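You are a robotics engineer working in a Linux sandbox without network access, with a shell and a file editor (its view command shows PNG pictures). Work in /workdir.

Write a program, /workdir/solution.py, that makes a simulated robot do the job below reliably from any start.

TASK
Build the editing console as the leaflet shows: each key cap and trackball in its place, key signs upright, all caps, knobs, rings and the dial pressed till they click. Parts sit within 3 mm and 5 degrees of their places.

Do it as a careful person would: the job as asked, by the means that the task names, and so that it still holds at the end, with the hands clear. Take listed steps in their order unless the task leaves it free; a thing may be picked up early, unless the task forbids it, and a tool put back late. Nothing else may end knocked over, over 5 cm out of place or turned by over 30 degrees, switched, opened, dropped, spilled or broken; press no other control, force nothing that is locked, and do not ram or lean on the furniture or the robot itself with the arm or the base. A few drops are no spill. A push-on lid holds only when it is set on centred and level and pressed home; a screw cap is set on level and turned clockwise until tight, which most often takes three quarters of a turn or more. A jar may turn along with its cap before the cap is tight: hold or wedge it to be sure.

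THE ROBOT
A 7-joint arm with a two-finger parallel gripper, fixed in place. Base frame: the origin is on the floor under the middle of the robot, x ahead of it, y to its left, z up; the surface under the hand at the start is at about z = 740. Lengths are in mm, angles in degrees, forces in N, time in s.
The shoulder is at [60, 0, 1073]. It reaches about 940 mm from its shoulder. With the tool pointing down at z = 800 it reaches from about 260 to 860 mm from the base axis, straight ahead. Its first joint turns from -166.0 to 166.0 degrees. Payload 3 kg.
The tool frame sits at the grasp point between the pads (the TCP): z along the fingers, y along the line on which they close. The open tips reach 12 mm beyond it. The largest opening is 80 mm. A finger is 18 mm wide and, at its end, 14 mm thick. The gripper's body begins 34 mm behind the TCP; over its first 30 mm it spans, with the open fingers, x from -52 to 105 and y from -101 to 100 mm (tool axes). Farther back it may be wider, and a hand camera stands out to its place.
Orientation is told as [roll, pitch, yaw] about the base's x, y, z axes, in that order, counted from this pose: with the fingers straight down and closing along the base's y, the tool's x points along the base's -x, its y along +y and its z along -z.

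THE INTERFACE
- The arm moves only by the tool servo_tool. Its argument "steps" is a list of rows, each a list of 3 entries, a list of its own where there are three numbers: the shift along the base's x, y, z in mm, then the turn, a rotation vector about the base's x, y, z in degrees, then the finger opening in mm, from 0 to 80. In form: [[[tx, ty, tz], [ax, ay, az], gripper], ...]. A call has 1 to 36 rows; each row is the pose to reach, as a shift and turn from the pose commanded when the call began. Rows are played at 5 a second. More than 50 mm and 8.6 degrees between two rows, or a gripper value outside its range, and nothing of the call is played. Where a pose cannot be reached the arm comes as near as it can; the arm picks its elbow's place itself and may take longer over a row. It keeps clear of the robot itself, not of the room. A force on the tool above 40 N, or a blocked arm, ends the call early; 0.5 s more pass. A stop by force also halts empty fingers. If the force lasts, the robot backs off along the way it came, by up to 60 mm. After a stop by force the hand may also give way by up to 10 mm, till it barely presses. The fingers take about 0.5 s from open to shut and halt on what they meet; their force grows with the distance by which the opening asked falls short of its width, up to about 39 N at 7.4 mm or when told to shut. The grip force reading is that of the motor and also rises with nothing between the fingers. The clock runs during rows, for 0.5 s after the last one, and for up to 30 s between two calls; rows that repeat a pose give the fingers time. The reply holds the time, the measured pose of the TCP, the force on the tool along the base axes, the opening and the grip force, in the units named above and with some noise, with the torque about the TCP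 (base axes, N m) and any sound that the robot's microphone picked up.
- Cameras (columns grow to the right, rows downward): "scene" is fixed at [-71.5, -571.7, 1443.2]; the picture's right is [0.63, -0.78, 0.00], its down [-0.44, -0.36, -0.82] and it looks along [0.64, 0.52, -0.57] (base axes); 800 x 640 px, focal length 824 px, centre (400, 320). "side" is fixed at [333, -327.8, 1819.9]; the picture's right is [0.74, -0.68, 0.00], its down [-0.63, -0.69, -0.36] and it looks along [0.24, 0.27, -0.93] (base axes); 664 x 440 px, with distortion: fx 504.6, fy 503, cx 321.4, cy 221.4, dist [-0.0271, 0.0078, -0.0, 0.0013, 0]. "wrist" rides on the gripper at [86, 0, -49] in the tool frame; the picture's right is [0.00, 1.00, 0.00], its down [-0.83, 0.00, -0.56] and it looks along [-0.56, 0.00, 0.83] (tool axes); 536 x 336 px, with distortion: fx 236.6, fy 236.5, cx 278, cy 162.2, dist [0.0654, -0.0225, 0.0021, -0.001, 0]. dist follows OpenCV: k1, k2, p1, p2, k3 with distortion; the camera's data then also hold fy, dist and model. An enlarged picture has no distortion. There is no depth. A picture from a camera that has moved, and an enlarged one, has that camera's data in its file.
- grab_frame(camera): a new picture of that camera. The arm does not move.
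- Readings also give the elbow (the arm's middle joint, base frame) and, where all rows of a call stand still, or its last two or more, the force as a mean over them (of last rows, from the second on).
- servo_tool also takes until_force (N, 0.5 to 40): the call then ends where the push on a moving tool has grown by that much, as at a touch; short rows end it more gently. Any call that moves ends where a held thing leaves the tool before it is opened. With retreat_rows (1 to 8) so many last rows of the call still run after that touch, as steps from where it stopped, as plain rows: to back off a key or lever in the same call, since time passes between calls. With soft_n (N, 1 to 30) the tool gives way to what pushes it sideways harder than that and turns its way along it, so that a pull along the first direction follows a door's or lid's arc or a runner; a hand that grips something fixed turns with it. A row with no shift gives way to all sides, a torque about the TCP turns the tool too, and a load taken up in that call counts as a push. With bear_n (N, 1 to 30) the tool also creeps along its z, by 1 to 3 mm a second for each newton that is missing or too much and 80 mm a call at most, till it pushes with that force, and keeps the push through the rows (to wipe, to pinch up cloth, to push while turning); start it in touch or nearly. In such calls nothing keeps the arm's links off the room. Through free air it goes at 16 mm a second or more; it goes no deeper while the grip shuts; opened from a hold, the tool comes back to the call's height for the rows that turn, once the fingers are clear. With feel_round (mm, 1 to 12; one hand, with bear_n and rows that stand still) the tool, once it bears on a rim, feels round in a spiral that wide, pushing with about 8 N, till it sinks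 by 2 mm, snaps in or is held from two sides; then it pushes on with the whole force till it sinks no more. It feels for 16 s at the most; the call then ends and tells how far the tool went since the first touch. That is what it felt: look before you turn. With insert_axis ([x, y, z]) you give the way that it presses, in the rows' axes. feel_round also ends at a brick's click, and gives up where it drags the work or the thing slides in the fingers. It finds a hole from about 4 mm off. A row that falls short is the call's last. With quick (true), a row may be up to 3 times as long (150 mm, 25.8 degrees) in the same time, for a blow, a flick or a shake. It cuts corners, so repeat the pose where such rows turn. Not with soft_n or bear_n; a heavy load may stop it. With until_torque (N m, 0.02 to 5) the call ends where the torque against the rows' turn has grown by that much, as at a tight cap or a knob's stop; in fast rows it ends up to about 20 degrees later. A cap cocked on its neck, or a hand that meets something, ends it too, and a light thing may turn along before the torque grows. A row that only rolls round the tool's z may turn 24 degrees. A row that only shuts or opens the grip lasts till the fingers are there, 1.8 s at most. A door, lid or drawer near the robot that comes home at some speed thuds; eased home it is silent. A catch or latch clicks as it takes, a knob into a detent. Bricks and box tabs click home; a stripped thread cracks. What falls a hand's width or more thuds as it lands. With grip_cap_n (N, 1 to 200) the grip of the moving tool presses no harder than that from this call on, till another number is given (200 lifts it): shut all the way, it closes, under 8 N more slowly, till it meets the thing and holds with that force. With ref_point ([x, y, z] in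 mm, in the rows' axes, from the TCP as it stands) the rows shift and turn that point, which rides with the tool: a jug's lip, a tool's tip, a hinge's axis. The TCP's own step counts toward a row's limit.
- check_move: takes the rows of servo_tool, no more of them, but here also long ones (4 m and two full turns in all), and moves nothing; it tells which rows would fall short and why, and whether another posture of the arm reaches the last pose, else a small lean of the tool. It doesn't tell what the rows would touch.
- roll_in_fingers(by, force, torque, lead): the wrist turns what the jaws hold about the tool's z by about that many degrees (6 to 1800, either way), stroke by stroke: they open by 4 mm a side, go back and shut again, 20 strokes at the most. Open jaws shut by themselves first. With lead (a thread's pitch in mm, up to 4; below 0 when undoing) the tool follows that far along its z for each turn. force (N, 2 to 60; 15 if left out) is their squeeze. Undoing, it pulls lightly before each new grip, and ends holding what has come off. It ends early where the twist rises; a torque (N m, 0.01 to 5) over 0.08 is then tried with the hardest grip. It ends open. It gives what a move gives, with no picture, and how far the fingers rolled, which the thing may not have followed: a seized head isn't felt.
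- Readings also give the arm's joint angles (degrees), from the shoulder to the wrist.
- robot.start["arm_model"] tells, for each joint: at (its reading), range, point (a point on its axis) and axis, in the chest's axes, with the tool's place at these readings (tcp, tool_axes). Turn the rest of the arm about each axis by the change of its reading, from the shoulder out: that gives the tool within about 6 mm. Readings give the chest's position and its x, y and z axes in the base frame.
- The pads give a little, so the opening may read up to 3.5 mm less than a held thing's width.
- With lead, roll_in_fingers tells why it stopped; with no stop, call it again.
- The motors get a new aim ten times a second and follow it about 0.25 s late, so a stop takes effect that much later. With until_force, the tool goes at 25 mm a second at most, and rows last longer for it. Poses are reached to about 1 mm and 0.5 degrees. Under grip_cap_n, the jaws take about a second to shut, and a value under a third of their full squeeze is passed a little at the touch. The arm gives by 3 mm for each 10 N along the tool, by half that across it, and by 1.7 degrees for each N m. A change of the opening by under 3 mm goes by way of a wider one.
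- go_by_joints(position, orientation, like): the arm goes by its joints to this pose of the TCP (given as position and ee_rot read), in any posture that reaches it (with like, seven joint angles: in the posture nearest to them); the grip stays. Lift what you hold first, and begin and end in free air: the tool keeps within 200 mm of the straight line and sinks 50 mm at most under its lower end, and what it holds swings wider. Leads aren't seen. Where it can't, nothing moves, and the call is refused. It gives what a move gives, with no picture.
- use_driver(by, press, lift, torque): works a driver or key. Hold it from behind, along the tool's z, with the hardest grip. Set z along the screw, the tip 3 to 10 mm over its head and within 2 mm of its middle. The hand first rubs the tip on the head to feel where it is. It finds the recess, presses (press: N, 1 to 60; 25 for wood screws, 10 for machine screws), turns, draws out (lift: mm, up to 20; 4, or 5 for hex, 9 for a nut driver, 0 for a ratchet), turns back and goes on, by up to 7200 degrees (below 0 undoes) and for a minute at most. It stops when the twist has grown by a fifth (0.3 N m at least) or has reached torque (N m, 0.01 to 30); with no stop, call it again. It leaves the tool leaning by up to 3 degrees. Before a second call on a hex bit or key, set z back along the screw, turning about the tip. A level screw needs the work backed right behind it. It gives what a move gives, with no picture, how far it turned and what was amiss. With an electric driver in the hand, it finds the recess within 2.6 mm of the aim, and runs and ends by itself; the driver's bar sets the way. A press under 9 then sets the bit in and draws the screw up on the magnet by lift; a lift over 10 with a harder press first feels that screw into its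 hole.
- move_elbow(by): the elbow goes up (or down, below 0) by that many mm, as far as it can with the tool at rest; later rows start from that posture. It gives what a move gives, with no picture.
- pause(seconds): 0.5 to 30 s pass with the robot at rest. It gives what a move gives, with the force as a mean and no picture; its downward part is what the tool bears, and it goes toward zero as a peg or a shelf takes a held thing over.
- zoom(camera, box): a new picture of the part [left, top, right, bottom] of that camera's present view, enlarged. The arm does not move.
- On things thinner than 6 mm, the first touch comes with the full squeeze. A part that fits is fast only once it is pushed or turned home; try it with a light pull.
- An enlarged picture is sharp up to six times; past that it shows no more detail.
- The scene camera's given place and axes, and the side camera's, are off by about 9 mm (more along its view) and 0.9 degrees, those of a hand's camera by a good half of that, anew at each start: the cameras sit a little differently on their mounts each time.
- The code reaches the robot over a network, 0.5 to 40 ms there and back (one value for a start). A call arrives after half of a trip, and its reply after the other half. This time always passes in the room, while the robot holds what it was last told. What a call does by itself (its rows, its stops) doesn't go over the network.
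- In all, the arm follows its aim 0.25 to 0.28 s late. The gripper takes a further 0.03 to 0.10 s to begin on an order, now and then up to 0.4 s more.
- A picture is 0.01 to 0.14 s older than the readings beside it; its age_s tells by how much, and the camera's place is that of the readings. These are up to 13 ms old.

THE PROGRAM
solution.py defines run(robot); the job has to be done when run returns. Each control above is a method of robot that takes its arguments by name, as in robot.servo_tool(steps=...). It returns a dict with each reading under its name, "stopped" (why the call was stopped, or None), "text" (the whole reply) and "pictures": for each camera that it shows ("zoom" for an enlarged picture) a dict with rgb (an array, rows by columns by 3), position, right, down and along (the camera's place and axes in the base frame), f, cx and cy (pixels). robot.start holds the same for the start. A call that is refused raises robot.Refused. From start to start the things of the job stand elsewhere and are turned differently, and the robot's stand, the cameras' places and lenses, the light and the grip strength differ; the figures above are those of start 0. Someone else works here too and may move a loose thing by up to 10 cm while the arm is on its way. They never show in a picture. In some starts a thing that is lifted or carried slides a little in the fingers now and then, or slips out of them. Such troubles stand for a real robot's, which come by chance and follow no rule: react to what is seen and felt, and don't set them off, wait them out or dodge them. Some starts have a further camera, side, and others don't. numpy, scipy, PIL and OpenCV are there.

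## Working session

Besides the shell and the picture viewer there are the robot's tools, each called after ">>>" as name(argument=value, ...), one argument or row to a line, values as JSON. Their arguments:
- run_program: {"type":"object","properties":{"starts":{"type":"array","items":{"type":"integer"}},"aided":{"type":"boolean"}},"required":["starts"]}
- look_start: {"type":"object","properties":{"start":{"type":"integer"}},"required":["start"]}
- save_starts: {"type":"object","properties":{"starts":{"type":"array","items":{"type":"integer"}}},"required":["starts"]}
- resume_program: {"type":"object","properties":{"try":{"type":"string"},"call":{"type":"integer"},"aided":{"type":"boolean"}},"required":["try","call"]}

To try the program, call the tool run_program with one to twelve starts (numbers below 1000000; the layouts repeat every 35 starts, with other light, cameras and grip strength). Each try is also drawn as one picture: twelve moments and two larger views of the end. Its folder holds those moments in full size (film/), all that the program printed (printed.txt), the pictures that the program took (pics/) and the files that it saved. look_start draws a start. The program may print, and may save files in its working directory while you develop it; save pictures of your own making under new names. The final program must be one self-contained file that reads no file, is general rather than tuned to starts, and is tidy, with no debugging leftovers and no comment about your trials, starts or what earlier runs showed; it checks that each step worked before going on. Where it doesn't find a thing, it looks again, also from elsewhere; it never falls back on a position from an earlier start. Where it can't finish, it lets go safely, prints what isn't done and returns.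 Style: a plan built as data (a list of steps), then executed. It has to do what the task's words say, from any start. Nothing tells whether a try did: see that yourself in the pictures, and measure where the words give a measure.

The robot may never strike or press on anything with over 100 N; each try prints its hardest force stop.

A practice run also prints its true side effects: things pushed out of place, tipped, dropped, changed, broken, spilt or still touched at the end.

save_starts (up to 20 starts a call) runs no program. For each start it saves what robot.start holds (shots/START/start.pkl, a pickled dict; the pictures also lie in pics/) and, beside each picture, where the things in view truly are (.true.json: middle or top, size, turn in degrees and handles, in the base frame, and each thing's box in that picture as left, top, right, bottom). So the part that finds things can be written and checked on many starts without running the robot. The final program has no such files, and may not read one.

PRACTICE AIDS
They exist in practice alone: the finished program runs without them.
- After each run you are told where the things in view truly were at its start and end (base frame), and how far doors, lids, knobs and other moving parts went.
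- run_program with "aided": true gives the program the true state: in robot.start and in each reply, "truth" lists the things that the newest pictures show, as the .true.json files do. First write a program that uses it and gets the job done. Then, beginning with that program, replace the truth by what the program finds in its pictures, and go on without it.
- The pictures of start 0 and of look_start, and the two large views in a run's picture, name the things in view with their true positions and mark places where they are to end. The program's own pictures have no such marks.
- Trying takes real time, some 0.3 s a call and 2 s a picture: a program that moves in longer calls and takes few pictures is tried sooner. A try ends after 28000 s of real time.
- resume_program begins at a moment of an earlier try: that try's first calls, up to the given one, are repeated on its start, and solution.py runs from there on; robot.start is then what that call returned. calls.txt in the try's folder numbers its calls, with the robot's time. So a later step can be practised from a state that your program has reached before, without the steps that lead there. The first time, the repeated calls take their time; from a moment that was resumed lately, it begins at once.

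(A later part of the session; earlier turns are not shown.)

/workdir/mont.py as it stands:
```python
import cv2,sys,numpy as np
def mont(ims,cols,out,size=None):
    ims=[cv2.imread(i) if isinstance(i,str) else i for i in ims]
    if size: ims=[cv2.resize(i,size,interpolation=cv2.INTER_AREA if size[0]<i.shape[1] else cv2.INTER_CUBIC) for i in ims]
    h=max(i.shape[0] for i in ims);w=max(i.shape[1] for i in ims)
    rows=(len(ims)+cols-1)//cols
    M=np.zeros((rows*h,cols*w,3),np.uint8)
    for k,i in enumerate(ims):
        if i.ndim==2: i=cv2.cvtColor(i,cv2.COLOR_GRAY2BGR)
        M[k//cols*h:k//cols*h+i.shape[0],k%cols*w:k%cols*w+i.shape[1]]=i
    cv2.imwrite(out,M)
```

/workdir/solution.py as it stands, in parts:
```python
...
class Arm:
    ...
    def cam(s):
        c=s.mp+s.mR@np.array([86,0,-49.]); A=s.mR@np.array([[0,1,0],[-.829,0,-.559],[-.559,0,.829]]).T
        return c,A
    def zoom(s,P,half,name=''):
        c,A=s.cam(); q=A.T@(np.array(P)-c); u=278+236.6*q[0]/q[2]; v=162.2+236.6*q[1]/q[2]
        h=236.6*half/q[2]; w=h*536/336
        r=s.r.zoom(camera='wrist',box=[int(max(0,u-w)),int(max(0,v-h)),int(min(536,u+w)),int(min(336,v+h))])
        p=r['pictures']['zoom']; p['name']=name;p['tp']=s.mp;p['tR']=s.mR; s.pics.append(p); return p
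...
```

```bash
cd /workdir; mkdir -p src
cat > src/a_base.py <<'E'
"""Builds the editing console: key caps, knobs, trackballs, ball rings, shuttle ring and dial.

All planning is done in the bench frame: its origin lies on the table under the middle of the console,
x points from the console's front to its back, y to its left and z up. Lengths are in mm, angles in degrees.
A pose is a 4 x 4 matrix.
"""
import itertools
from dataclasses import dataclass, field

import cv2
import numpy as np
from scipy.optimize import least_squares
from scipy.spatial.transform import Rotation

# ---------------------------------------------------------------- the kit

TABLE_HEIGHT = 740.0
BOARD_TOP = 9.2
PANEL_TOP = 37.2
BOARD = (-110.0, 180.0, -349.0, 349.0)
CONSOLE = (-95.0, 95.0, -160.0, 160.0)
KEY_COLOURS = ("green", "red", "yellow", "blue", "purple", "brown", "orange", "white", "teal", "pink")
STEMS = np.array([(x, y) for x in (71.0, 29.0) for y in (135.0, 99.0, 63.0, 27.0, -9.0)])
COLOUR_BARS = np.c_[STEMS - (14.75, 0.0), np.full(10, PANEL_TOP)]

# ---------------------------------------------------------------- geometry

UP = np.array([0.0, 0.0, 1.0])
TOOL_DOWN = np.diag([-1.0, 1.0, -1.0])


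def turn(vector):
    """The rotation matrix of a rotation vector."""
    return cv2.Rodrigues(np.radians(np.asarray(vector, float)))[0]


def turn_z(angle):
    return turn((0.0, 0.0, angle))


def turn_vector(rotation):
    return Rotation.from_matrix(rotation).as_rotvec(degrees=True)


def pose_of(position=(0.0, 0.0, 0.0), rotation=np.eye(3)):
    pose = np.eye(4)
    pose[:3, :3], pose[:3, 3] = rotation, position
    return pose


def inverse(pose):
    return pose_of(-pose[:3, :3].T @ pose[:3, 3], pose[:3, :3].T)


def apply(pose, points):
    return np.asarray(points, float) @ pose[:3, :3].T + pose[:3, 3]


def shifted(pose, shift):
    return pose_of(pose[:3, 3] + shift, pose[:3, :3])


def length(vectors):
    return np.sqrt(np.sum(np.square(vectors), axis=-1))


def unit(vectors):
    return np.asarray(vectors, float) / (length(vectors)[..., None] + 1e-12)


def heading(vector):
    return np.degrees(np.arctan2(vector[1], vector[0]))


def wrapped(angle, lowest=-180.0):
    return (angle - lowest) % 360.0 + lowest


def lean_of(axis):
    """The level rotation vector that turns the vertical into this axis."""
    angle = np.degrees(np.arccos(np.clip(axis[2], -1.0, 1.0)))
    return angle * unit((-axis[1], axis[0] + 1e-9, 0.0))


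def lean_and_yaw(rotation):
    """Splits a tool orientation into turn(lean) @ turn_z(yaw) @ TOOL_DOWN."""
    lean = lean_of(-rotation[:, 2])
    return lean, heading(-turn(-lean) @ rotation[:, 0])


def tool_rotation(yaw, lean=(0.0, 0.0, 0.0)):
    return turn(lean) @ turn_z(yaw) @ TOOL_DOWN


def grid(xs, ys, z):
    """Points of a level plane, indexed by x and y."""
    x, y = np.meshgrid(xs, ys, indexing="ij")
    return np.stack([x, y, np.broadcast_to(z, x.shape)], axis=-1)


E
cat > src/b_arm.py <<'E'
# ---------------------------------------------------------------- the arm

class Trouble(Exception):
    """Something did not go as planned; the step may be tried again."""


class Arm:
    """Moves the tool between poses of the working frame."""

    ROW_SHIFT, ROW_TURN, ROWS = 46.0, 8.2, 36
    WRIST_REACH = 712.0
    ROLL_RANGE = (-108.0, 198.0)

    def __init__(self, robot):
        self.robot = robot
        self.reply = robot.start
        self.frame = pose_of((0.0, 0.0, TABLE_HEIGHT))
        self.base_shoulder = np.add(robot.start["chest position"], robot.start["arm_model"]["point"][0])
        self.opening = 80.0

    @property
    def base_pose(self):
        rotation = Rotation.from_euler("xyz", self.reply["ee_rot"], degrees=True).as_matrix()
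        return pose_of(self.reply["position"], rotation @ TOOL_DOWN)

    @property
    def pose(self):
        return inverse(self.frame) @ self.base_pose

    @property
    def shoulder(self):
        return apply(inverse(self.frame), self.base_shoulder)

    def yaw_of(self, pose):
        """The tool's yaw, counted so that the last joint passes no stop between any two such values."""
        return wrapped(lean_and_yaw(pose[:3, :3])[1], heading(pose[:3, 3] - self.shoulder) - 135.0)

    def spare_reach(self, pose):
        """By how much the arm could stretch further at this pose; below 0 if it cannot take the pose."""
        span = apply(pose, (0.0, 0.0, -207.0)) - self.shoulder
        local = span @ pose[:3, :3]
        roll = wrapped(-heading((-local[0], local[1])), -135.0)
        if not self.ROLL_RANGE[0] < roll < self.ROLL_RANGE[1] or length(span[:2]) < 230.0:
            return -100.0
        return self.WRIST_REACH - np.hypot(length(local[:2]) - 88.0, local[2])

    def between(self, start, end, stride=ROW_SHIFT):
        """Poses from one pose to another, a row apart."""
        leans = [lean_and_yaw(pose[:3, :3])[0] for pose in (start, end)]
        yaws = [self.yaw_of(pose) for pose in (start, end)]
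        shift = end[:3, 3] - start[:3, 3]
        for count in itertools.count(max(1, int(np.ceil(length(shift) / stride)),
                                         int(abs(yaws[1] - yaws[0]) / self.ROW_TURN))):
            poses = [pose_of(start[:3, 3] + t * shift,
                             tool_rotation((1 - t) * yaws[0] + t * yaws[1], (1 - t) * leans[0] + t * leans[1]))
                     for t in np.linspace(0.0, 1.0, count + 1)]
            turns = turn_vector(np.array([b[:3, :3] @ a[:3, :3].T for a, b in zip(poses, poses[1:])]))
            if length(turns).max() <= self.ROW_TURN:
                return poses[1:]

    def through(self, waypoints, stride=ROW_SHIFT):
        waypoints = [self.pose, *waypoints]
        return [pose for a, b in zip(waypoints, waypoints[1:]) for pose in self.between(a, b, stride)]

    def rows(self, poses, origin):
        axes = self.frame[:3, :3]
        return [[(axes @ (pose[:3, 3] - origin[:3, 3])).tolist(),
                 (axes @ turn_vector(pose[:3, :3] @ origin[:3, :3].T)).tolist(), float(self.opening)]
                for pose in poses]

    def play(self, poses, **options):
        """Plays the poses as rows. Returns why the arm stopped early, or None."""
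        origin = self.pose
        while poses:
            swing = length(turn_vector(np.array([pose[:3, :3] @ origin[:3, :3].T for pose in poses[:self.ROWS]])))
            count = int(np.argmax(swing > 170.0)) or len(swing)
            self.reply = self.robot.servo_tool(steps=self.rows(poses[:count], origin), **options)
            if self.reply["stopped"]:
                return self.reply["stopped"]
            origin, poses = poses[count - 1], poses[count:]
        return None

    def move(self, *waypoints, stride=ROW_SHIFT, **options):
        """Goes through free air."""
        poses = self.through(waypoints, stride)
        stopped = self.play(poses + poses[-1:], **options)
        if stopped:
            raise Trouble(f"the arm was stopped ({stopped})")


E
cat > src/c_view.py <<'E'
# ---------------------------------------------------------------- pictures

def camera_pose(picture):
    u, _, vt = np.linalg.svd(np.array([picture["right"], picture["down"], picture["along"]], float).T)
    return pose_of(picture["position"], u @ vt)


def sample(image, pixels):
    """The image's values at an array of pixel positions; 0 outside it."""
    pixels = np.asarray(pixels, np.float32)
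    flat = pixels.reshape(-1, pixels.shape[-2], 2)
    return cv2.remap(image, flat, None, cv2.INTER_LINEAR).reshape(pixels.shape[:-1] + image.shape[2:])


class View:
    """A picture with the pose of its camera."""

    def __init__(self, picture, pose):
        self.rgb = np.asarray(picture["rgb"], np.float32)
        self.pose, self.eye = pose, pose[:3, 3]
        self.focal = np.array([picture["f"], picture.get("fy", picture["f"])])
        self.centre = np.array([picture["cx"], picture["cy"]]) - 0.5
        self.dist = picture.get("dist")
        self.size = np.array(self.rgb.shape[1::-1])

    def project(self, points):
        local = (np.asarray(points, float) - self.eye) @ self.pose[:3, :3]
        flat = local[..., :2] / np.maximum(local[..., 2:], 1e-3)
        if self.dist is not None:
            k1, k2, p1, p2 = self.dist[:4]
            x, y = np.moveaxis(np.clip(flat, -3.0, 3.0), -1, 0)
            r2 = np.minimum(x * x + y * y, 2.5)
            gain = 1 + k1 * r2 + k2 * r2 * r2
            flat = np.stack([x * gain + 2 * p1 * x * y + p2 * (r2 + 2 * x * x),
                             y * gain + 2 * p2 * x * y + p1 * (r2 + 2 * y * y)], axis=-1)
        return flat * self.focal + self.centre

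    def inside(self, pixels, margin=1.0):
        return np.all((pixels >= margin) & (pixels <= self.size - 1 - margin), axis=-1)

    def shows(self, points, margin=1.0):
        return self.inside(self.project(points), margin)

    def colours(self, points):
        return sample(self.rgb, self.project(points))

    def scale(self, point):
        """Pixels per mm at this point."""
        return self.focal[0] / max((point - self.eye) @ self.pose[:3, 2], 1.0)


class HandCamera:
    """Takes pictures with the wrist camera and corrects the camera poses that come with them."""

    def __init__(self, arm):
        self.arm = arm
        self.whole = arm.robot.start["pictures"].get("wrist") or self.picture()
        self.given_mount = inverse(arm.base_pose) @ camera_pose(self.whole)
        self.base_shift, self.base_turn = np.zeros(3), np.eye(3)
        self.correction = np.eye(4)

    @property
    def mount(self):
        """The camera's pose in the tool frame."""
        return self.given_mount @ self.correction

    def picture(self, points=None):
        """The whole picture, or an enlarged one that covers the points."""
        if points is None:
            return self.arm.robot.grab_frame(camera="wrist")["pictures"]["wrist"]
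        view = View(self.whole, self.arm.pose @ self.mount)
        pixels = np.clip(view.project(np.reshape(points, (-1, 3))), 0, view.size)
        half = np.maximum(np.ptp(pixels, axis=0) / 2, view.size / 12)
        middle = np.clip((pixels.min(axis=0) + pixels.max(axis=0)) / 2, half, view.size - half)
        box = [int(round(edge)) for edge in (*(middle - half), *(middle + half))]
        return self.arm.robot.zoom(camera="wrist", box=box)["pictures"]["zoom"]

    def given_pose(self, picture):
        """The picture's camera pose, brought into line with the arm's readings."""
        pose = camera_pose(picture)
        return inverse(self.arm.frame) @ pose_of(pose[:3, 3] + self.base_shift, self.base_turn @ pose[:3, :3])

    def view(self, points=None):
        picture = self.picture(points)
        return View(picture, self.given_pose(picture) @ self.correction)

    def tool_pose(self, eye, rotation):
        """The tool pose of this orientation that has the camera at the eye."""
        return pose_of(eye - rotation @ self.mount[:3, 3], rotation)

    def facing(self, point, distance, rotation, slant):
        """The tool pose from which the camera sees the point that many degrees off the tool's axis."""
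        return self.tool_pose(point - distance * rotation @ turn((0.0, -slant, 0.0)) @ UP, rotation)

    def match_readings(self, pictures, base_poses):
        """Finds the steady offsets between the camera poses in the pictures and the tool poses read with them."""
        def misfit(x):
            mount = self.given_mount @ pose_of(x[:3], turn(x[3:6]))
            pairs = [(camera_pose(picture), tool @ mount) for picture, tool in zip(pictures, base_poses)]
            return np.ravel([(given[:3, 3] + x[6:9] - read[:3, 3],
                              3.0 * turn_vector(turn(x[9:]) @ given[:3, :3] @ read[:3, :3].T))
                             for given, read in pairs])

        x = least_squares(misfit, np.zeros(12)).x
        self.given_mount = self.given_mount @ pose_of(x[:3], turn(x[3:6]))
        self.base_shift, self.base_turn = x[6:9], turn(x[9:])


E
cat > src/d_console.py <<'E'
# ---------------------------------------------------------------- finding the console

CALIBRATION_VIEWS = (  # distance, yaw, lean, slant
    (240, 0, (0, 25, 0), 20), (190, 0, (25, 0, 0), 25), (190, -60, (0, 0, 0), 30), (190, 0, (0, -22, 0), 22),
    (165, 0, (0, 8, 0), 42), (190, 0, (-25, 0, 0), 25), (200, 70, (0, 0, 0), 30), (200, 150, (0, 0, 0), 28))


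def within(rectangle, points, margin=0.0):
    x0, x1, y0, y1 = rectangle[:4]
    x, y = points[..., 0], points[..., 1]
    return (x > x0 - margin) & (x < x1 + margin) & (y > y0 - margin) & (y < y1 + margin)


def match_board(view, shoulder):
    """Looks for the dark console on its wooden board. Returns the likeness and the bench frame."""
    cell = 6.0
    steps = np.arange(-1350.0, 1350.0, cell)
    plane = grid(shoulder[0] + steps, shoulder[1] + steps, (BOARD_TOP + PANEL_TOP) / 2)
    seen = view.shows(plane).astype(np.float32)[..., None]
    log = np.log(view.colours(plane) + 10.0)
    looks = np.stack([log.mean(axis=-1), 1.5 * (log[..., 0] - log[..., 2])], axis=-1) * seen
    around = cv2.blur(looks, (61, 61)) / (cv2.blur(seen, (61, 61))[..., None] + 1e-3)
    looks = np.clip(looks - around, -0.6, 0.6) * seen
    square = grid(*[np.arange(-72, 73) * cell] * 2, 0.0)
    outward = plane[..., :2] - shoulder[:2]
    best = (-1.0, np.eye(4))
    for yaw in range(0, 360, 4):
        local = square @ turn_z(yaw)
        console = within(CONSOLE, local)
        wood = within(BOARD, local) & ~console
        table = within(BOARD, local, 30.0) & ~within(BOARD, local)
        console, wood, table = (area.astype(np.float32) / area.sum() for area in (console, wood, table))
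        likeness = (cv2.filter2D(looks[..., 0], -1, wood - console)
                    + cv2.filter2D(looks[..., 1], -1, 2 * wood - console - table)) / 3
        likeness[(unit(outward) @ turn_z(yaw)[:2, 0] < 0.3) | (length(outward) > 850.0)] = -1.0
        at = np.unravel_index(likeness.argmax(), likeness.shape)
        if likeness[at] > best[0]:
            best = (likeness[at], pose_of((*plane[at][:2], 0.0), turn_z(yaw)))
    return best


def match_bars(view, reach, yaws=(0.0,)):
    """Looks for the ten colour bars near their expected place. Returns their contrast and their offset, a pose."""
    cell = 0.5
    count = int(2 * reach / cell) + 1
    corner = COLOUR_BARS.min(axis=0)[:2] - reach - 15.0
    axes = [np.arange(low, high + reach + 15.0, cell) for low, high in zip(corner, COLOUR_BARS.max(axis=0))]
    best = (-np.inf, np.eye(4))
    for yaw in yaws:
        plane = grid(*axes, PANEL_TOP) @ turn_z(yaw).T
        strip = cv2.blur(np.log(view.colours(plane).max(axis=-1) + 10.0), (34, 5))
        contrast = strip - np.maximum(np.roll(strip, 8, axis=0), np.roll(strip, -8, axis=0))
        contrast = np.minimum(contrast, 2 * strip - np.roll(strip, 18, axis=1) - np.roll(strip, -18, axis=1))
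        contrast *= cv2.erode(view.shows(plane).astype(np.uint8), np.ones((21, 41), np.uint8))
        starts = np.rint((COLOUR_BARS[:, :2] - reach - corner) / cell).astype(int)
        total = np.mean([np.sqrt(np.maximum(contrast[i:i + count, j:j + count], 0.0)) for i, j in starts], axis=0)
        at = np.unravel_index(total.argmax(), total.shape)
        if total[at] > best[0]:
            best = (total[at], pose_of(rotation=turn_z(yaw)) @ pose_of((*(np.array(at) * cell - reach), 0.0)))
    return best


def bar_pixel(view, frame, middle):
    """Where the picture shows the middle of a colour bar, or None."""
    cell = 0.125
    patch = grid(np.arange(-5.0, 5.01, cell), np.arange(-13.0, 13.01, cell), 0.0)
    for _ in range(2):
        points = apply(frame, patch + middle)
        if not view.shows(points).all():
            return None
        colours = view.colours(points)
        excess = np.maximum(colours - np.percentile(colours, 35, axis=(0, 1)), 0.0).sum(axis=-1)
        weight = np.clip((excess / (np.percentile(excess, 88) + 1e-3) - 0.3) / 0.4, 0.0, 1.0)
        labels = cv2.connectedComponents((weight > 0).astype(np.uint8))[1]
        weight *= labels == labels[labels.shape[0] // 2, labels.shape[1] // 2]
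        if not 58.0 < weight.sum() * cell ** 2 < 92.0:
            return None
        middle = middle + np.tensordot(weight, patch, 2) / weight.sum()
    return view.project(apply(frame, middle))


def calibrate(arm, camera):
    """Finds the exact bench frame and the camera's seat on its mount from several views of the colour bars."""
    pictures, readings, sightings = [], [], []
    cover = np.concatenate([COLOUR_BARS + (x, y, 0.0) for x in (-16.0, 16.0) for y in (-24.0, 24.0)])
    for distance, yaw, lean, slant in CALIBRATION_VIEWS:
        pose = camera.facing(COLOUR_BARS.mean(axis=0), distance, tool_rotation(yaw, lean), slant)
        if arm.spare_reach(pose) < 0:
            continue
        arm.move(pose)
        picture = camera.picture(cover)
        view = View(picture, camera.given_pose(picture) @ camera.correction)
        offset = match_bars(view, 14.0)[1]
        pixels = [(bar, bar_pixel(view, offset, bar)) for bar in COLOUR_BARS]
        pixels = [(bar, pixel) for bar, pixel in pixels if pixel is not None]
        if len(pixels) >= 3:
            pictures.append(picture)
            readings.append(arm.base_pose)
            sightings.append((view, *map(np.array, zip(*pixels))))
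    if len(sightings) < 5:
        return False
    camera.match_readings(pictures, readings)
    given = [camera.given_pose(picture) for picture in pictures]

    def misfit(x):
        errors = []
        for pose, (view, bars, pixels) in zip(given, sightings):
            local = apply(inverse(pose @ pose_of(x[:3], turn(x[3:6]))) @ pose_of(x[6:9], turn(x[9:])), bars)
            errors.append(local[:, :2] / local[:, 2:] * view.focal + view.centre - pixels)
        return np.concatenate(errors).ravel()

    fit = least_squares(misfit, least_squares(misfit, np.zeros(12)).x, loss="cauchy", f_scale=0.3)
    DEBUG("calibration", fit.x.round(2), np.median(np.abs(fit.fun)).round(3), [len(s[1]) for s in sightings])
    if np.median(np.abs(fit.fun)) > 0.5:
        return False
    camera.correction = pose_of(fit.x[:3], turn(fit.x[3:6]))
    arm.frame = arm.frame @ pose_of(fit.x[6:9], turn(fit.x[9:]))
    return True


def console_guesses(arm, camera):
    """Yields likely bench frames: from the first pictures, then from new ones taken from other places."""
    home = arm.base_pose
    pictures = list(arm.robot.start["pictures"].values())
    table = pose_of((0.0, 0.0, TABLE_HEIGHT))
    for swing in (None, 0.0, 30.0, -30.0, 60.0, -60.0):
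        if swing is not None:
            arm.frame = table
            bearing = heading(home[:3, 3]) + swing
            arm.move(pose_of(turn_z(bearing) @ (480.0, 0.0, 380.0), tool_rotation(bearing)))
            pictures = [camera.picture(), arm.robot.grab_frame(camera="scene")["pictures"]["scene"]]
        matches = [match_board(View(picture, inverse(table) @ camera_pose(picture)), arm.base_shoulder)
                   for picture in pictures]
        for likeness, frame in sorted(matches, key=lambda match: -match[0]):
            DEBUG("board", likeness, frame[:2, 3], heading(frame[:, 0]))
            if likeness > 0.4:
                yield table @ frame


def find_console(arm, camera):
    """Makes the bench frame the arm's working frame."""
    for frame in console_guesses(arm, camera):
        arm.frame = frame
        arm.move(camera.facing(COLOUR_BARS.mean(axis=0), 340.0, tool_rotation(0.0), 22.0))
        contrast, offset = match_bars(camera.view(grid((-60.0, 130.0), (-90.0, 215.0), PANEL_TOP)),
                                      60.0, np.arange(-8.0, 8.1, 1.0))
        DEBUG("bars", contrast, offset[:2, 3], heading(offset[:, 0]))
        if contrast > 0.5:
            arm.frame = frame @ offset
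            if calibrate(arm, camera):
                return
    raise Trouble("the console was not found")


E
cat > build.py <<'E'
import glob,sys,re,ast
def text(debug=True):
    s=''.join(open(f).read() for f in sorted(glob.glob('/workdir/src/*.py')))
    if not debug:
        L=s.split('\n');drop=set()
        for n in ast.walk(ast.parse(s)):
            if isinstance(n,ast.Expr) and isinstance(n.value,ast.Call) and getattr(n.value.func,'id','')=='DEBUG': drop|=set(range(n.lineno-1,n.end_lineno))
        s='\n'.join(l for i,l in enumerate(L) if i not in drop)
        return s.rstrip()+'\n'
    return s+'\n'+open('/workdir/devlog.py').read()
if __name__=='__main__':
    open('/workdir/lib.py','w').write(text())
    if len(sys.argv)>1:
        s=text(False) if sys.argv[1]=='final' else text()+open(sys.argv[1]).read()
        compile(s,'solution.py','exec'); open('/workdir/solution.py','w').write(s)
E
cat > devlog.py <<'E'
import pickle, time
np.set_printoptions(suppress=True, precision=2, linewidth=200)
LOG = []
ECHO = [False]
NCALL = [0]
def DEBUG(*a):
    s = f"[{NCALL[0]}] " + " ".join(f"{x:.2f}" if isinstance(x, (float, np.floating)) else str(x) for x in a)
    LOG.append(s)
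    if ECHO[0]: print(s)
class Tap:
    STD = ('stopped', 'text', 't', 'position', 'ee_rot', 'wrist_force', 'ft_torque', 'grip_width', 'grasp_force', 'joint angles', 'elbow', "joints allow a turn about the tool's z of", 'chest position', 'chest axes', 'truth', 'pictures')
    def __init__(s, robot): s.r = robot; s.start = robot.start; s.Refused = robot.Refused; s.t0 = time.time()
    def __getattr__(s, n):
        f = getattr(s.r, n)
        def g(**k):
            r = f(**k); NCALL[0] += 1
            if 'position' in r:
                DEBUG('   >', n, len(k.get('steps', [])), np.round(k['steps'][-1][0], 1) if 'steps' in k else '', {a: b for a, b in k.items() if a != 'steps'} or '', 't', r['t'], r['position'], r['ee_rot'], 'F', r['wrist_force'], 'w', r['grip_width'], r['grasp_force'], r['stopped'] or '', {a: b for a, b in r.items() if a not in s.STD} or '')
            elif n == 'check_move': DEBUG('   > check', r['text'][:300])
            return r
        return g
    def done(s):
        open('log.txt', 'w').write('\n'.join(LOG) + '\n'); print('real', round(time.time() - s.t0))
E
cat > t_survey.py <<'E'
def pack(v): return dict(rgb=v.rgb.astype(np.uint8),f=v.focal[0],fy=v.focal[1],cx=v.centre[0]+.5,cy=v.centre[1]+.5,dist=v.dist,pose=v.pose)
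def run(robot):
    robot=Tap(robot)
    try:
        arm=Arm(robot); cam=HandCamera(arm); find_console(arm,cam)
        tiles={}
        ys=[-450,-150,150,450]
        for x in (-175,0,175):
            for y in ys:
                eye=np.array([x*.6-30,y*.85,410.])
                while arm.spare_reach(p:=cam.tool_pose(eye,tool_rotation(0,(0,26-np.degrees(np.arctan2(x-eye[0],400)),0))))<10: eye[:2]+=10*unit(np.array([-80,0])-eye[:2])
                arm.move(p)
                for ty in (-280,0,280):
                    if abs(ty-y)<200: tiles.setdefault((x,ty),[]).append(pack(cam.view(grid((x-115,x+115),(ty-170,ty+170),15.))))
            ys=ys[::-1]
        pickle.dump(dict(tiles=tiles,frame=arm.frame,mount=cam.mount),open('survey.pkl','wb'))
    finally:
        robot.done(); print([l for l in LOG if 'calib' in l or 'bars' in l])
E
python3 build.py t_survey.py; python3 -c "
from lib import *
for s in range(35):
    d=pickle.load(open(f'shots/{s}/start.pkl','rb'));t=time.time();o=[]
    for p in d['pictures'].values():
        l,f=match_board(View(p,pose_of((0,0,-740))@camera_pose(p)),np.array([60,0,1073.])); o.append(f'{l:.2f} {f[:2,3]} {heading(f[:,0]):.0f}')
    print(s,' | '.join(o),round(time.time()-t,1))
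"
```

```text
0 0.41 [606.  24.] 0 | 0.39 [606.  12.] 0 | 0.46 [612.  24.] 0 6.4
1 0.46 [588. -66.] 0 | 0.39 [600. -78.] 0 | 0.46 [612. -96.] 0 6.2
2 0.48 [612.  -6.] 0 | 0.45 [612.   6.] 0 | 0.40 [606.  24.] 0 6.0
3 0.46 [ 684. -144.] 0 | 0.32 [ 660. -132.] 0 | 0.46 [ 666. -126.] 0 6.2
4 0.49 [624. -30.] 0 | 0.32 [612. -24.] 0 | 0.42 [624. -48.] 0 6.1
5 0.46 [624. 120.] 0 | 0.41 [612. 126.] 0 | 0.40 [606. 120.] 0 5.9
6 0.47 [714. -42.] 0 | 0.43 [714. -30.] 0 | 0.39 [720. -24.] 0 6.3
7 0.44 [426. 540.] 44 | 0.34 [420. 522.] 44 | 0.38 [420. 528.] 44 6.2
8 0.49 [636. -48.] 0 | 0.28 [840. 114.] 80 | 0.48 [666. -36.] 0 6.1
9 0.45 [612. -66.] 0 | 0.40 [606. -84.] 0 | 0.43 [624. -66.] 0 5.8
10 0.49 [672.   0.] 0 | 0.47 [660. -42.] 0 | 0.37 [666. -30.] 0 5.6
11 0.43 [330. 582.] 44 | 0.36 [348. 576.] 44 | 0.42 [336. 582.] 44 5.4
12 0.42 [600. -48.] 0 | 0.39 [612. -78.] 0 | 0.46 [630. -90.] 0 5.5
13 0.42 [510. 444.] 44 | 0.39 [492. 438.] 48 | 0.44 [492. 444.] 44 5.6
14 0.48 [618.  30.] 0 | 0.44 [612.  24.] 0 | 0.43 [606.  18.] 0 5.4
15 0.45 [ 600. -150.] 0 | 0.39 [ 600. -138.] 0 | 0.42 [ 612. -132.] 0 5.4
16 0.47 [618. -90.] 0 | 0.45 [612. -78.] 0 | 0.43 [600. -66.] 0 5.3
17 0.44 [618. -30.] 0 | 0.23 [804. 132.] 80 | 0.47 [618. -30.] 0 5.3
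18 0.47 [606. 108.] 0 | 0.45 [612. 120.] 0 | 0.39 [618. 126.] 0 5.2
19 0.49 [ 600. -132.] 0 | 0.45 [ 618. -126.] 0 | 0.45 [ 618. -138.] 0 5.4
20 0.45 [594. -96.] 0 | 0.48 [618. -84.] 0 | 0.44 [618. -72.] 0 5.4
21 0.45 [666. -24.] 0 | 0.45 [660. -36.] 0 | 0.36 [672. -30.] 0 5.3
22 0.45 [702. -36.] 0 | 0.30 [696. -42.] 0 | 0.42 [708. -60.] 0 5.2
23 0.29 [594. -96.] 0 | 0.42 [ 606. -132.] 0 | 0.30 [ 618. -126.] 0 5.1
24 0.49 [ 612. -126.] 0 | 0.48 [ 612. -144.] 0 | 0.47 [ 618. -126.] 0 5.0
25 0.46 [666. -78.] 0 | 0.34 [666. -72.] 0 | 0.29 [642. -48.] 0 5.0
26 0.46 [726.  -6.] 0 | 0.24 [696. -30.] 0 | 0.47 [714. -36.] 0 5.1
27 0.46 [612. -30.] 0 | 0.40 [606. -30.] 0 | 0.40 [612. -24.] 0 5.1
28 0.46 [ 654. -114.] 0 | 0.31 [660. 600.] 0 | 0.43 [ 660. -132.] 0 5.3
29 0.44 [624. -66.] 0 | 0.44 [606. -66.] 0 | 0.41 [600. -78.] 0 5.1
30 0.44 [618. -24.] 0 | 0.37 [600. -42.] 0 | 0.42 [612. -24.] 0 5.4
31 0.47 [570. 390.] 44 | 0.36 [564. 384.] 48 | 0.44 [558. 378.] 48 5.4
32 0.38 [642.   0.] 0 | 0.32 [654. -30.] 0 | 0.48 [672. -18.] 0 5.4
33 0.45 [ 450. -516.] -44 | 0.36 [ 444. -486.] -48 | 0.40 [ 444. -492.] -44 5.3
34 0.43 [414. 510.] 44 | 0.27 [414. 510.] 44 | 0.41 [426. 516.] 48 5.1
```

```bash
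cd /workdir; sed -i 's/if likeness > 0.4:/if likeness > 0.28:/' src/d_console.py; python3 build.py t_survey.py
```

```text
(no output)
```

>>> run_program(
  starts=[19,26],
)

```text
start 19: the program ran to its end; ended at 70 s after 66 calls; force stops 0; side effects: none; picture: runs/006_start19/film.png
truly, at the start (base frame, mm): black trackball middle [435.0, -72.0, 757.0], turned 90.0 degrees; grey trackball middle [760.0, -507.0, 757.0], turned -105.0 degrees; white trackball middle [455.0, -518.0, 757.0], turned 165.0 degrees; green key cap middle [800.0, -174.0, 754.0], turned 124.0 degrees; red key cap middle [538.0, 238.0, 750.0], turned -160.0 degrees; yellow key cap middle [508.0, 88.0, 755.0], turned -93.0 degrees; blue key cap middle [701.0, 148.0, 755.0], turned 97.0 degrees; purple key cap middle [698.0, 193.0, 755.0], turned 15.0 degrees; brown key cap middle [773.0, -107.0, 755.0], turned 81.0 degrees; orange key cap middle [351.0, 113.0, 746.0], turned -129.0 degrees; white key cap middle [750.0, 41.0, 755.0], turned -6.0 degrees; teal key cap middle [659.0, 191.0, 755.0], turned 153.0 degrees; pink key cap middle [743.0, -7.0, 755.0], turned 163.0 degrees; silver ball ring middle [647.0, -499.0, 753.0], turned 154.0 degrees; silver ball ring middle [354.0, -309.0, 747.0], turned 57.0 degrees; silver ball ring middle [740.0, -430.0, 756.0], turned -90.0 degrees
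truly, at the end (base frame, mm): black trackball middle [435.0, -72.0, 757.0], turned 90.0 degrees; grey trackball middle [760.0, -507.0, 757.0], turned -105.0 degrees; white trackball middle [455.0, -518.0, 757.0], turned 165.0 degrees; green key cap middle [800.0, -174.0, 754.0], turned 124.0 degrees; red key cap middle [538.0, 238.0, 750.0], turned -160.0 degrees; yellow key cap middle [508.0, 88.0, 755.0], turned -93.0 degrees; blue key cap middle [701.0, 148.0, 755.0], turned 97.0 degrees; purple key cap middle [698.0, 193.0, 755.0], turned 15.0 degrees; brown key cap middle [773.0, -107.0, 755.0], turned 81.0 degrees; orange key cap middle [351.0, 113.0, 746.0], turned -129.0 degrees; white key cap middle [750.0, 41.0, 755.0], turned -6.0 degrees; teal key cap middle [659.0, 191.0, 755.0], turned 153.0 degrees; pink key cap middle [743.0, -7.0, 755.0], turned 163.0 degrees; silver ball ring middle [647.0, -499.0, 753.0], turned 154.0 degrees; silver ball ring middle [354.0, -309.0, 747.0], turned 57.0 degrees; silver ball ring middle [740.0, -430.0, 756.0], turned -90.0 degrees
real 81
['[2] bars 0.77 [22.  1.] 0.00', '[20] bars 0.77 [5.  7.5] 0.00', '[36] calibration [ -0.23  -2.15 -17.86   0.16   0.25  -0.7   -7.79  -0.38   0.17  -0.09   0.01   0.46] 0.11 [10, 9, 9, 9, 7]']

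start 26: the program ran to its end; ended at 45 s after 46 calls; force stops 0; side effects: none; picture: runs/006_start26/film.png
truly, at the start (base frame, mm): black trackball middle [750.0, -234.0, 766.0], turned 86.0 degrees; grey trackball middle [871.0, -185.0, 766.0], turned -177.0 degrees; white trackball middle [545.0, -121.0, 757.0], turned -156.0 degrees; green key cap middle [674.0, 299.0, 755.0], turned -137.0 degrees; red key cap middle [867.0, 14.0, 755.0], turned -108.0 degrees; yellow key cap middle [661.0, 163.0, 755.0], turned -155.0 degrees; blue key cap middle [581.0, -63.0, 746.0], turned -158.0 degrees; purple key cap middle [887.0, 76.0, 755.0], turned 157.0 degrees; brown key cap middle [560.0, 155.0, 746.0], turned 11.0 degrees; orange key cap middle [583.0, 237.0, 750.0], turned -111.0 degrees; white key cap middle [526.0, 11.0, 746.0], turned -81.0 degrees; teal key cap middle [661.0, 212.0, 755.0], turned 154.0 degrees; pink key cap middle [540.0, 84.0, 746.0], turned -95.0 degrees; silver ball ring middle [597.0, -373.0, 753.0], turned -64.0 degrees; silver ball ring middle [748.0, -428.0, 747.0], turned -96.0 degrees; silver ball ring middle [852.0, -376.0, 756.0], turned -97.0 degrees
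truly, at the end (base frame, mm): black trackball middle [750.0, -234.0, 766.0], turned 86.0 degrees; grey trackball middle [871.0, -185.0, 766.0], turned -177.0 degrees; white trackball middle [545.0, -121.0, 757.0], turned -156.0 degrees; green key cap middle [674.0, 299.0, 755.0], turned -137.0 degrees; red key cap middle [867.0, 14.0, 755.0], turned -108.0 degrees; yellow key cap middle [661.0, 163.0, 755.0], turned -155.0 degrees; blue key cap middle [581.0, -63.0, 746.0], turned -158.0 degrees; purple key cap middle [887.0, 76.0, 755.0], turned 157.0 degrees; brown key cap middle [560.0, 155.0, 746.0], turned 11.0 degrees; orange key cap middle [583.0, 237.0, 750.0], turned -111.0 degrees; white key cap middle [526.0, 11.0, 746.0], turned -81.0 degrees; teal key cap middle [661.0, 212.0, 755.0], turned 154.0 degrees; pink key cap middle [540.0, 84.0, 746.0], turned -95.0 degrees; silver ball ring middle [597.0, -373.0, 753.0], turned -64.0 degrees; silver ball ring middle [748.0, -428.0, 747.0], turned -96.0 degrees; silver ball ring middle [852.0, -376.0, 756.0], turned -97.0 degrees
real 61
['[2] bars 0.89 [-2.5  2.5] 0.00', '[16] calibration [ 4.54  1.07  2.26 -0.18  0.04 -0.1   3.73  3.63 -0.02  0.11  0.04  0.22] 0.17 [10, 8, 9, 8, 8, 9, 9]']
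```

```bash
cd /workdir; ls runs; df -h . | tail -1; du -sh runs/*
```

```text
003_start0
004_start0
005_start0
006_start19
006_start26
/dev/vda        252G  1.6G   80G   2% /
9.5M	runs/003_start0
19M	runs/004_start0
36M	runs/005_start0
22M	runs/006_start19
20M	runs/006_start26
```

```bash
cd /workdir; python3 - <<'E'
s=open('src/d_console.py').read()
a=s.index('CALIBRATION_VIEWS = ');b=s.index('def within')
s=s[:a]+'''CALIBRATION_VIEWS = (  # the camera's place, the tool's yaw and its lean
    ((40, 63, 270), 0, (0, 25, 0)), ((-40, 210, 220), 0, (0, 0, 0)), ((-30, 150, 200), -65, (-20, 0, 0)),
    ((-110, 63, 175), 0, (0, -22, 0)), ((-50, 63, 170), 0, (0, 8, 0)), ((-70, -110, 220), 0, (0, 0, 0)),
    ((-30, -90, 170), 0, (28, 0, 0)), ((0, -100, 200), 75, (0, 0, 0)), ((110, 20, 215), 150, (0, 0, 0)))


'''+s[b:]
a=s.index('def calibrate');b=s.index('def console_guesses')
s=s[:a]+'''def adjust(camera, sightings):
    """The camera correction and the console's offset that best explain the sighted bars, and the error in pixels."""
    spread = np.array([10.0, 10.0, 15.0, 1.0, 1.0, 1.0, 30.0, 30.0, 5.0, 3.0])
    given = [camera.given_pose(picture) for picture, _, _ in sightings]

    def poses(x):
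        return pose_of(x[:3], turn(x[3:6])), pose_of(x[6:9], turn_z(x[9]))

    def misfit(x):
        correction, offset = poses(x)
        errors = [0.3 * x / spread]
        for pose, (picture, bars, pixels) in zip(given, sightings):
            local = apply(inverse(pose @ correction) @ offset, bars)
            centre = np.array([picture["cx"], picture["cy"]]) - 0.5
            errors.append(np.ravel(local[:, :2] / local[:, 2:] * picture["f"] + centre - pixels))
        return np.concatenate(errors)

    fit = least_squares(misfit, least_squares(misfit, np.zeros(10)).x, loss="cauchy", f_scale=0.3)
    DEBUG("calibration", fit.x.round(2), np.median(np.abs(fit.fun)).round(3), [len(s[1]) for s in sightings])
    return *poses(fit.x), np.median(np.abs(fit.fun))


def calibrate(arm, camera):
    """Finds the exact bench frame and the camera's seat on its mount from several views of the colour bars."""
    sightings, readings, offset = [], [], np.eye(4)
    cover = np.concatenate([COLOUR_BARS + (x, y, 0.0) for x in (-14.0, 14.0) for y in (-22.0, 22.0)])
    for eye, yaw, lean in CALIBRATION_VIEWS:
        pose = camera.tool_pose(np.array(eye, float), tool_rotation(yaw, lean))
        if arm.spare_reach(pose) < 0:
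            continue
        arm.move(pose)
        picture = camera.picture(apply(offset, cover))
        view = View(picture, inverse(offset) @ camera.given_pose(picture) @ camera.correction)
        slip = match_bars(view, 16.0)[1]
        pixels = [(bar, bar_pixel(view, slip, bar)) for bar in COLOUR_BARS]
        pixels = [(bar, pixel) for bar, pixel in pixels if pixel is not None]
        if len(pixels) >= 4:
            sightings.append((picture, *map(np.array, zip(*pixels))))
            readings.append(arm.base_pose)
            camera.correction, offset, _ = adjust(camera, sightings)
    if len(sightings) >= 6:
        camera.match_readings([picture for picture, _, _ in sightings], readings)
        camera.correction, offset, error = adjust(camera, sightings)
        DEBUG("kept", pickle.dump((sightings, readings, arm.frame, [camera.given_pose(s[0]) for s in sightings]), open("calib.pkl", "wb")))
        if error < 0.5:
            arm.frame = arm.frame @ offset
            return True
    camera.correction = np.eye(4)
    return False


'''+s[b:]
open('src/d_console.py','w').write(s)
s=open('t_survey.py').read()
s=s.replace("print([l for l in LOG if 'calib' in l or 'bars' in l])","print([l for l in LOG if 'calib' in l][-1:],sum('bars' in l for l in LOG))")
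open('t_survey.py','w').write(s)
E
python3 build.py t_survey.py; python3 -c "
from lib import *
from mont import mont
d=pickle.load(open('runs/006_start26/survey.pkl','rb'))
mont([p['rgb'][::-1,::-1,::-1] for k in sorted(d['tiles'])[::-1] for p in d['tiles'][k]][:12],4,'v/m1.png')
print([round(p['f']) for k in sorted(d['tiles'])[::-1] for p in d['tiles'][k]])
"
```

```text
[561, 578, 575, 574, 584, 554, 555, 546, 551, 562, 546, 550, 549, 550, 550, 553, 558, 546]
```

View /workdir/v/m1.png

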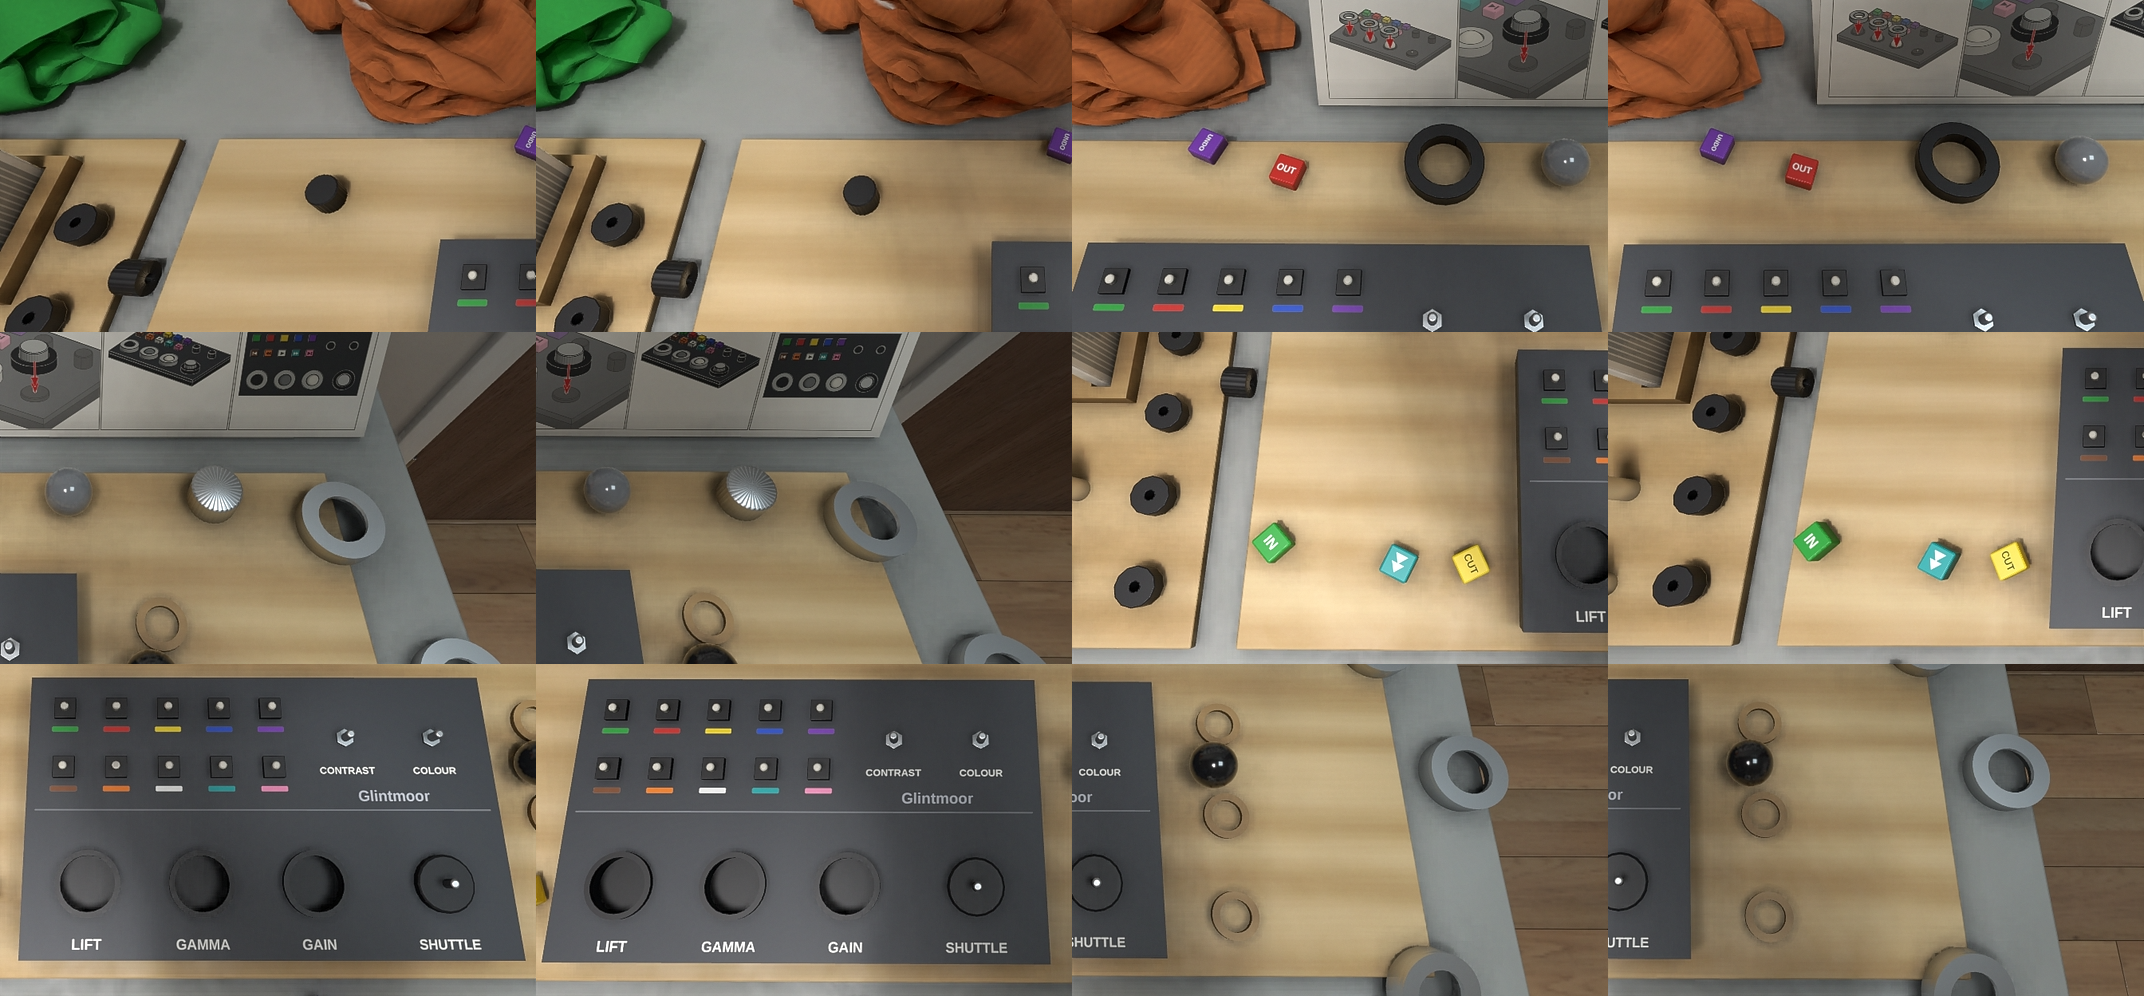

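```bash
cd /workdir; python3 - <<'E'
s=open('t_survey.py').read()
a=s.index('                eye=np');b=s.index('                arm.move(p)')
s=s[:a]+'''                eye=np.array([x*.8-100,y*.9,390.])
                while arm.spare_reach(p:=cam.tool_pose(eye,tool_rotation(0,(0,24-np.degrees(np.arctan2(x-eye[0],380)),0))))<10: eye[:2]+=10*unit(arm.shoulder[:2]-eye[:2])
'''+s[b:]
open('t_survey.py','w').write(s)
E
python3 build.py t_survey.py
```

```text
(no output)
```

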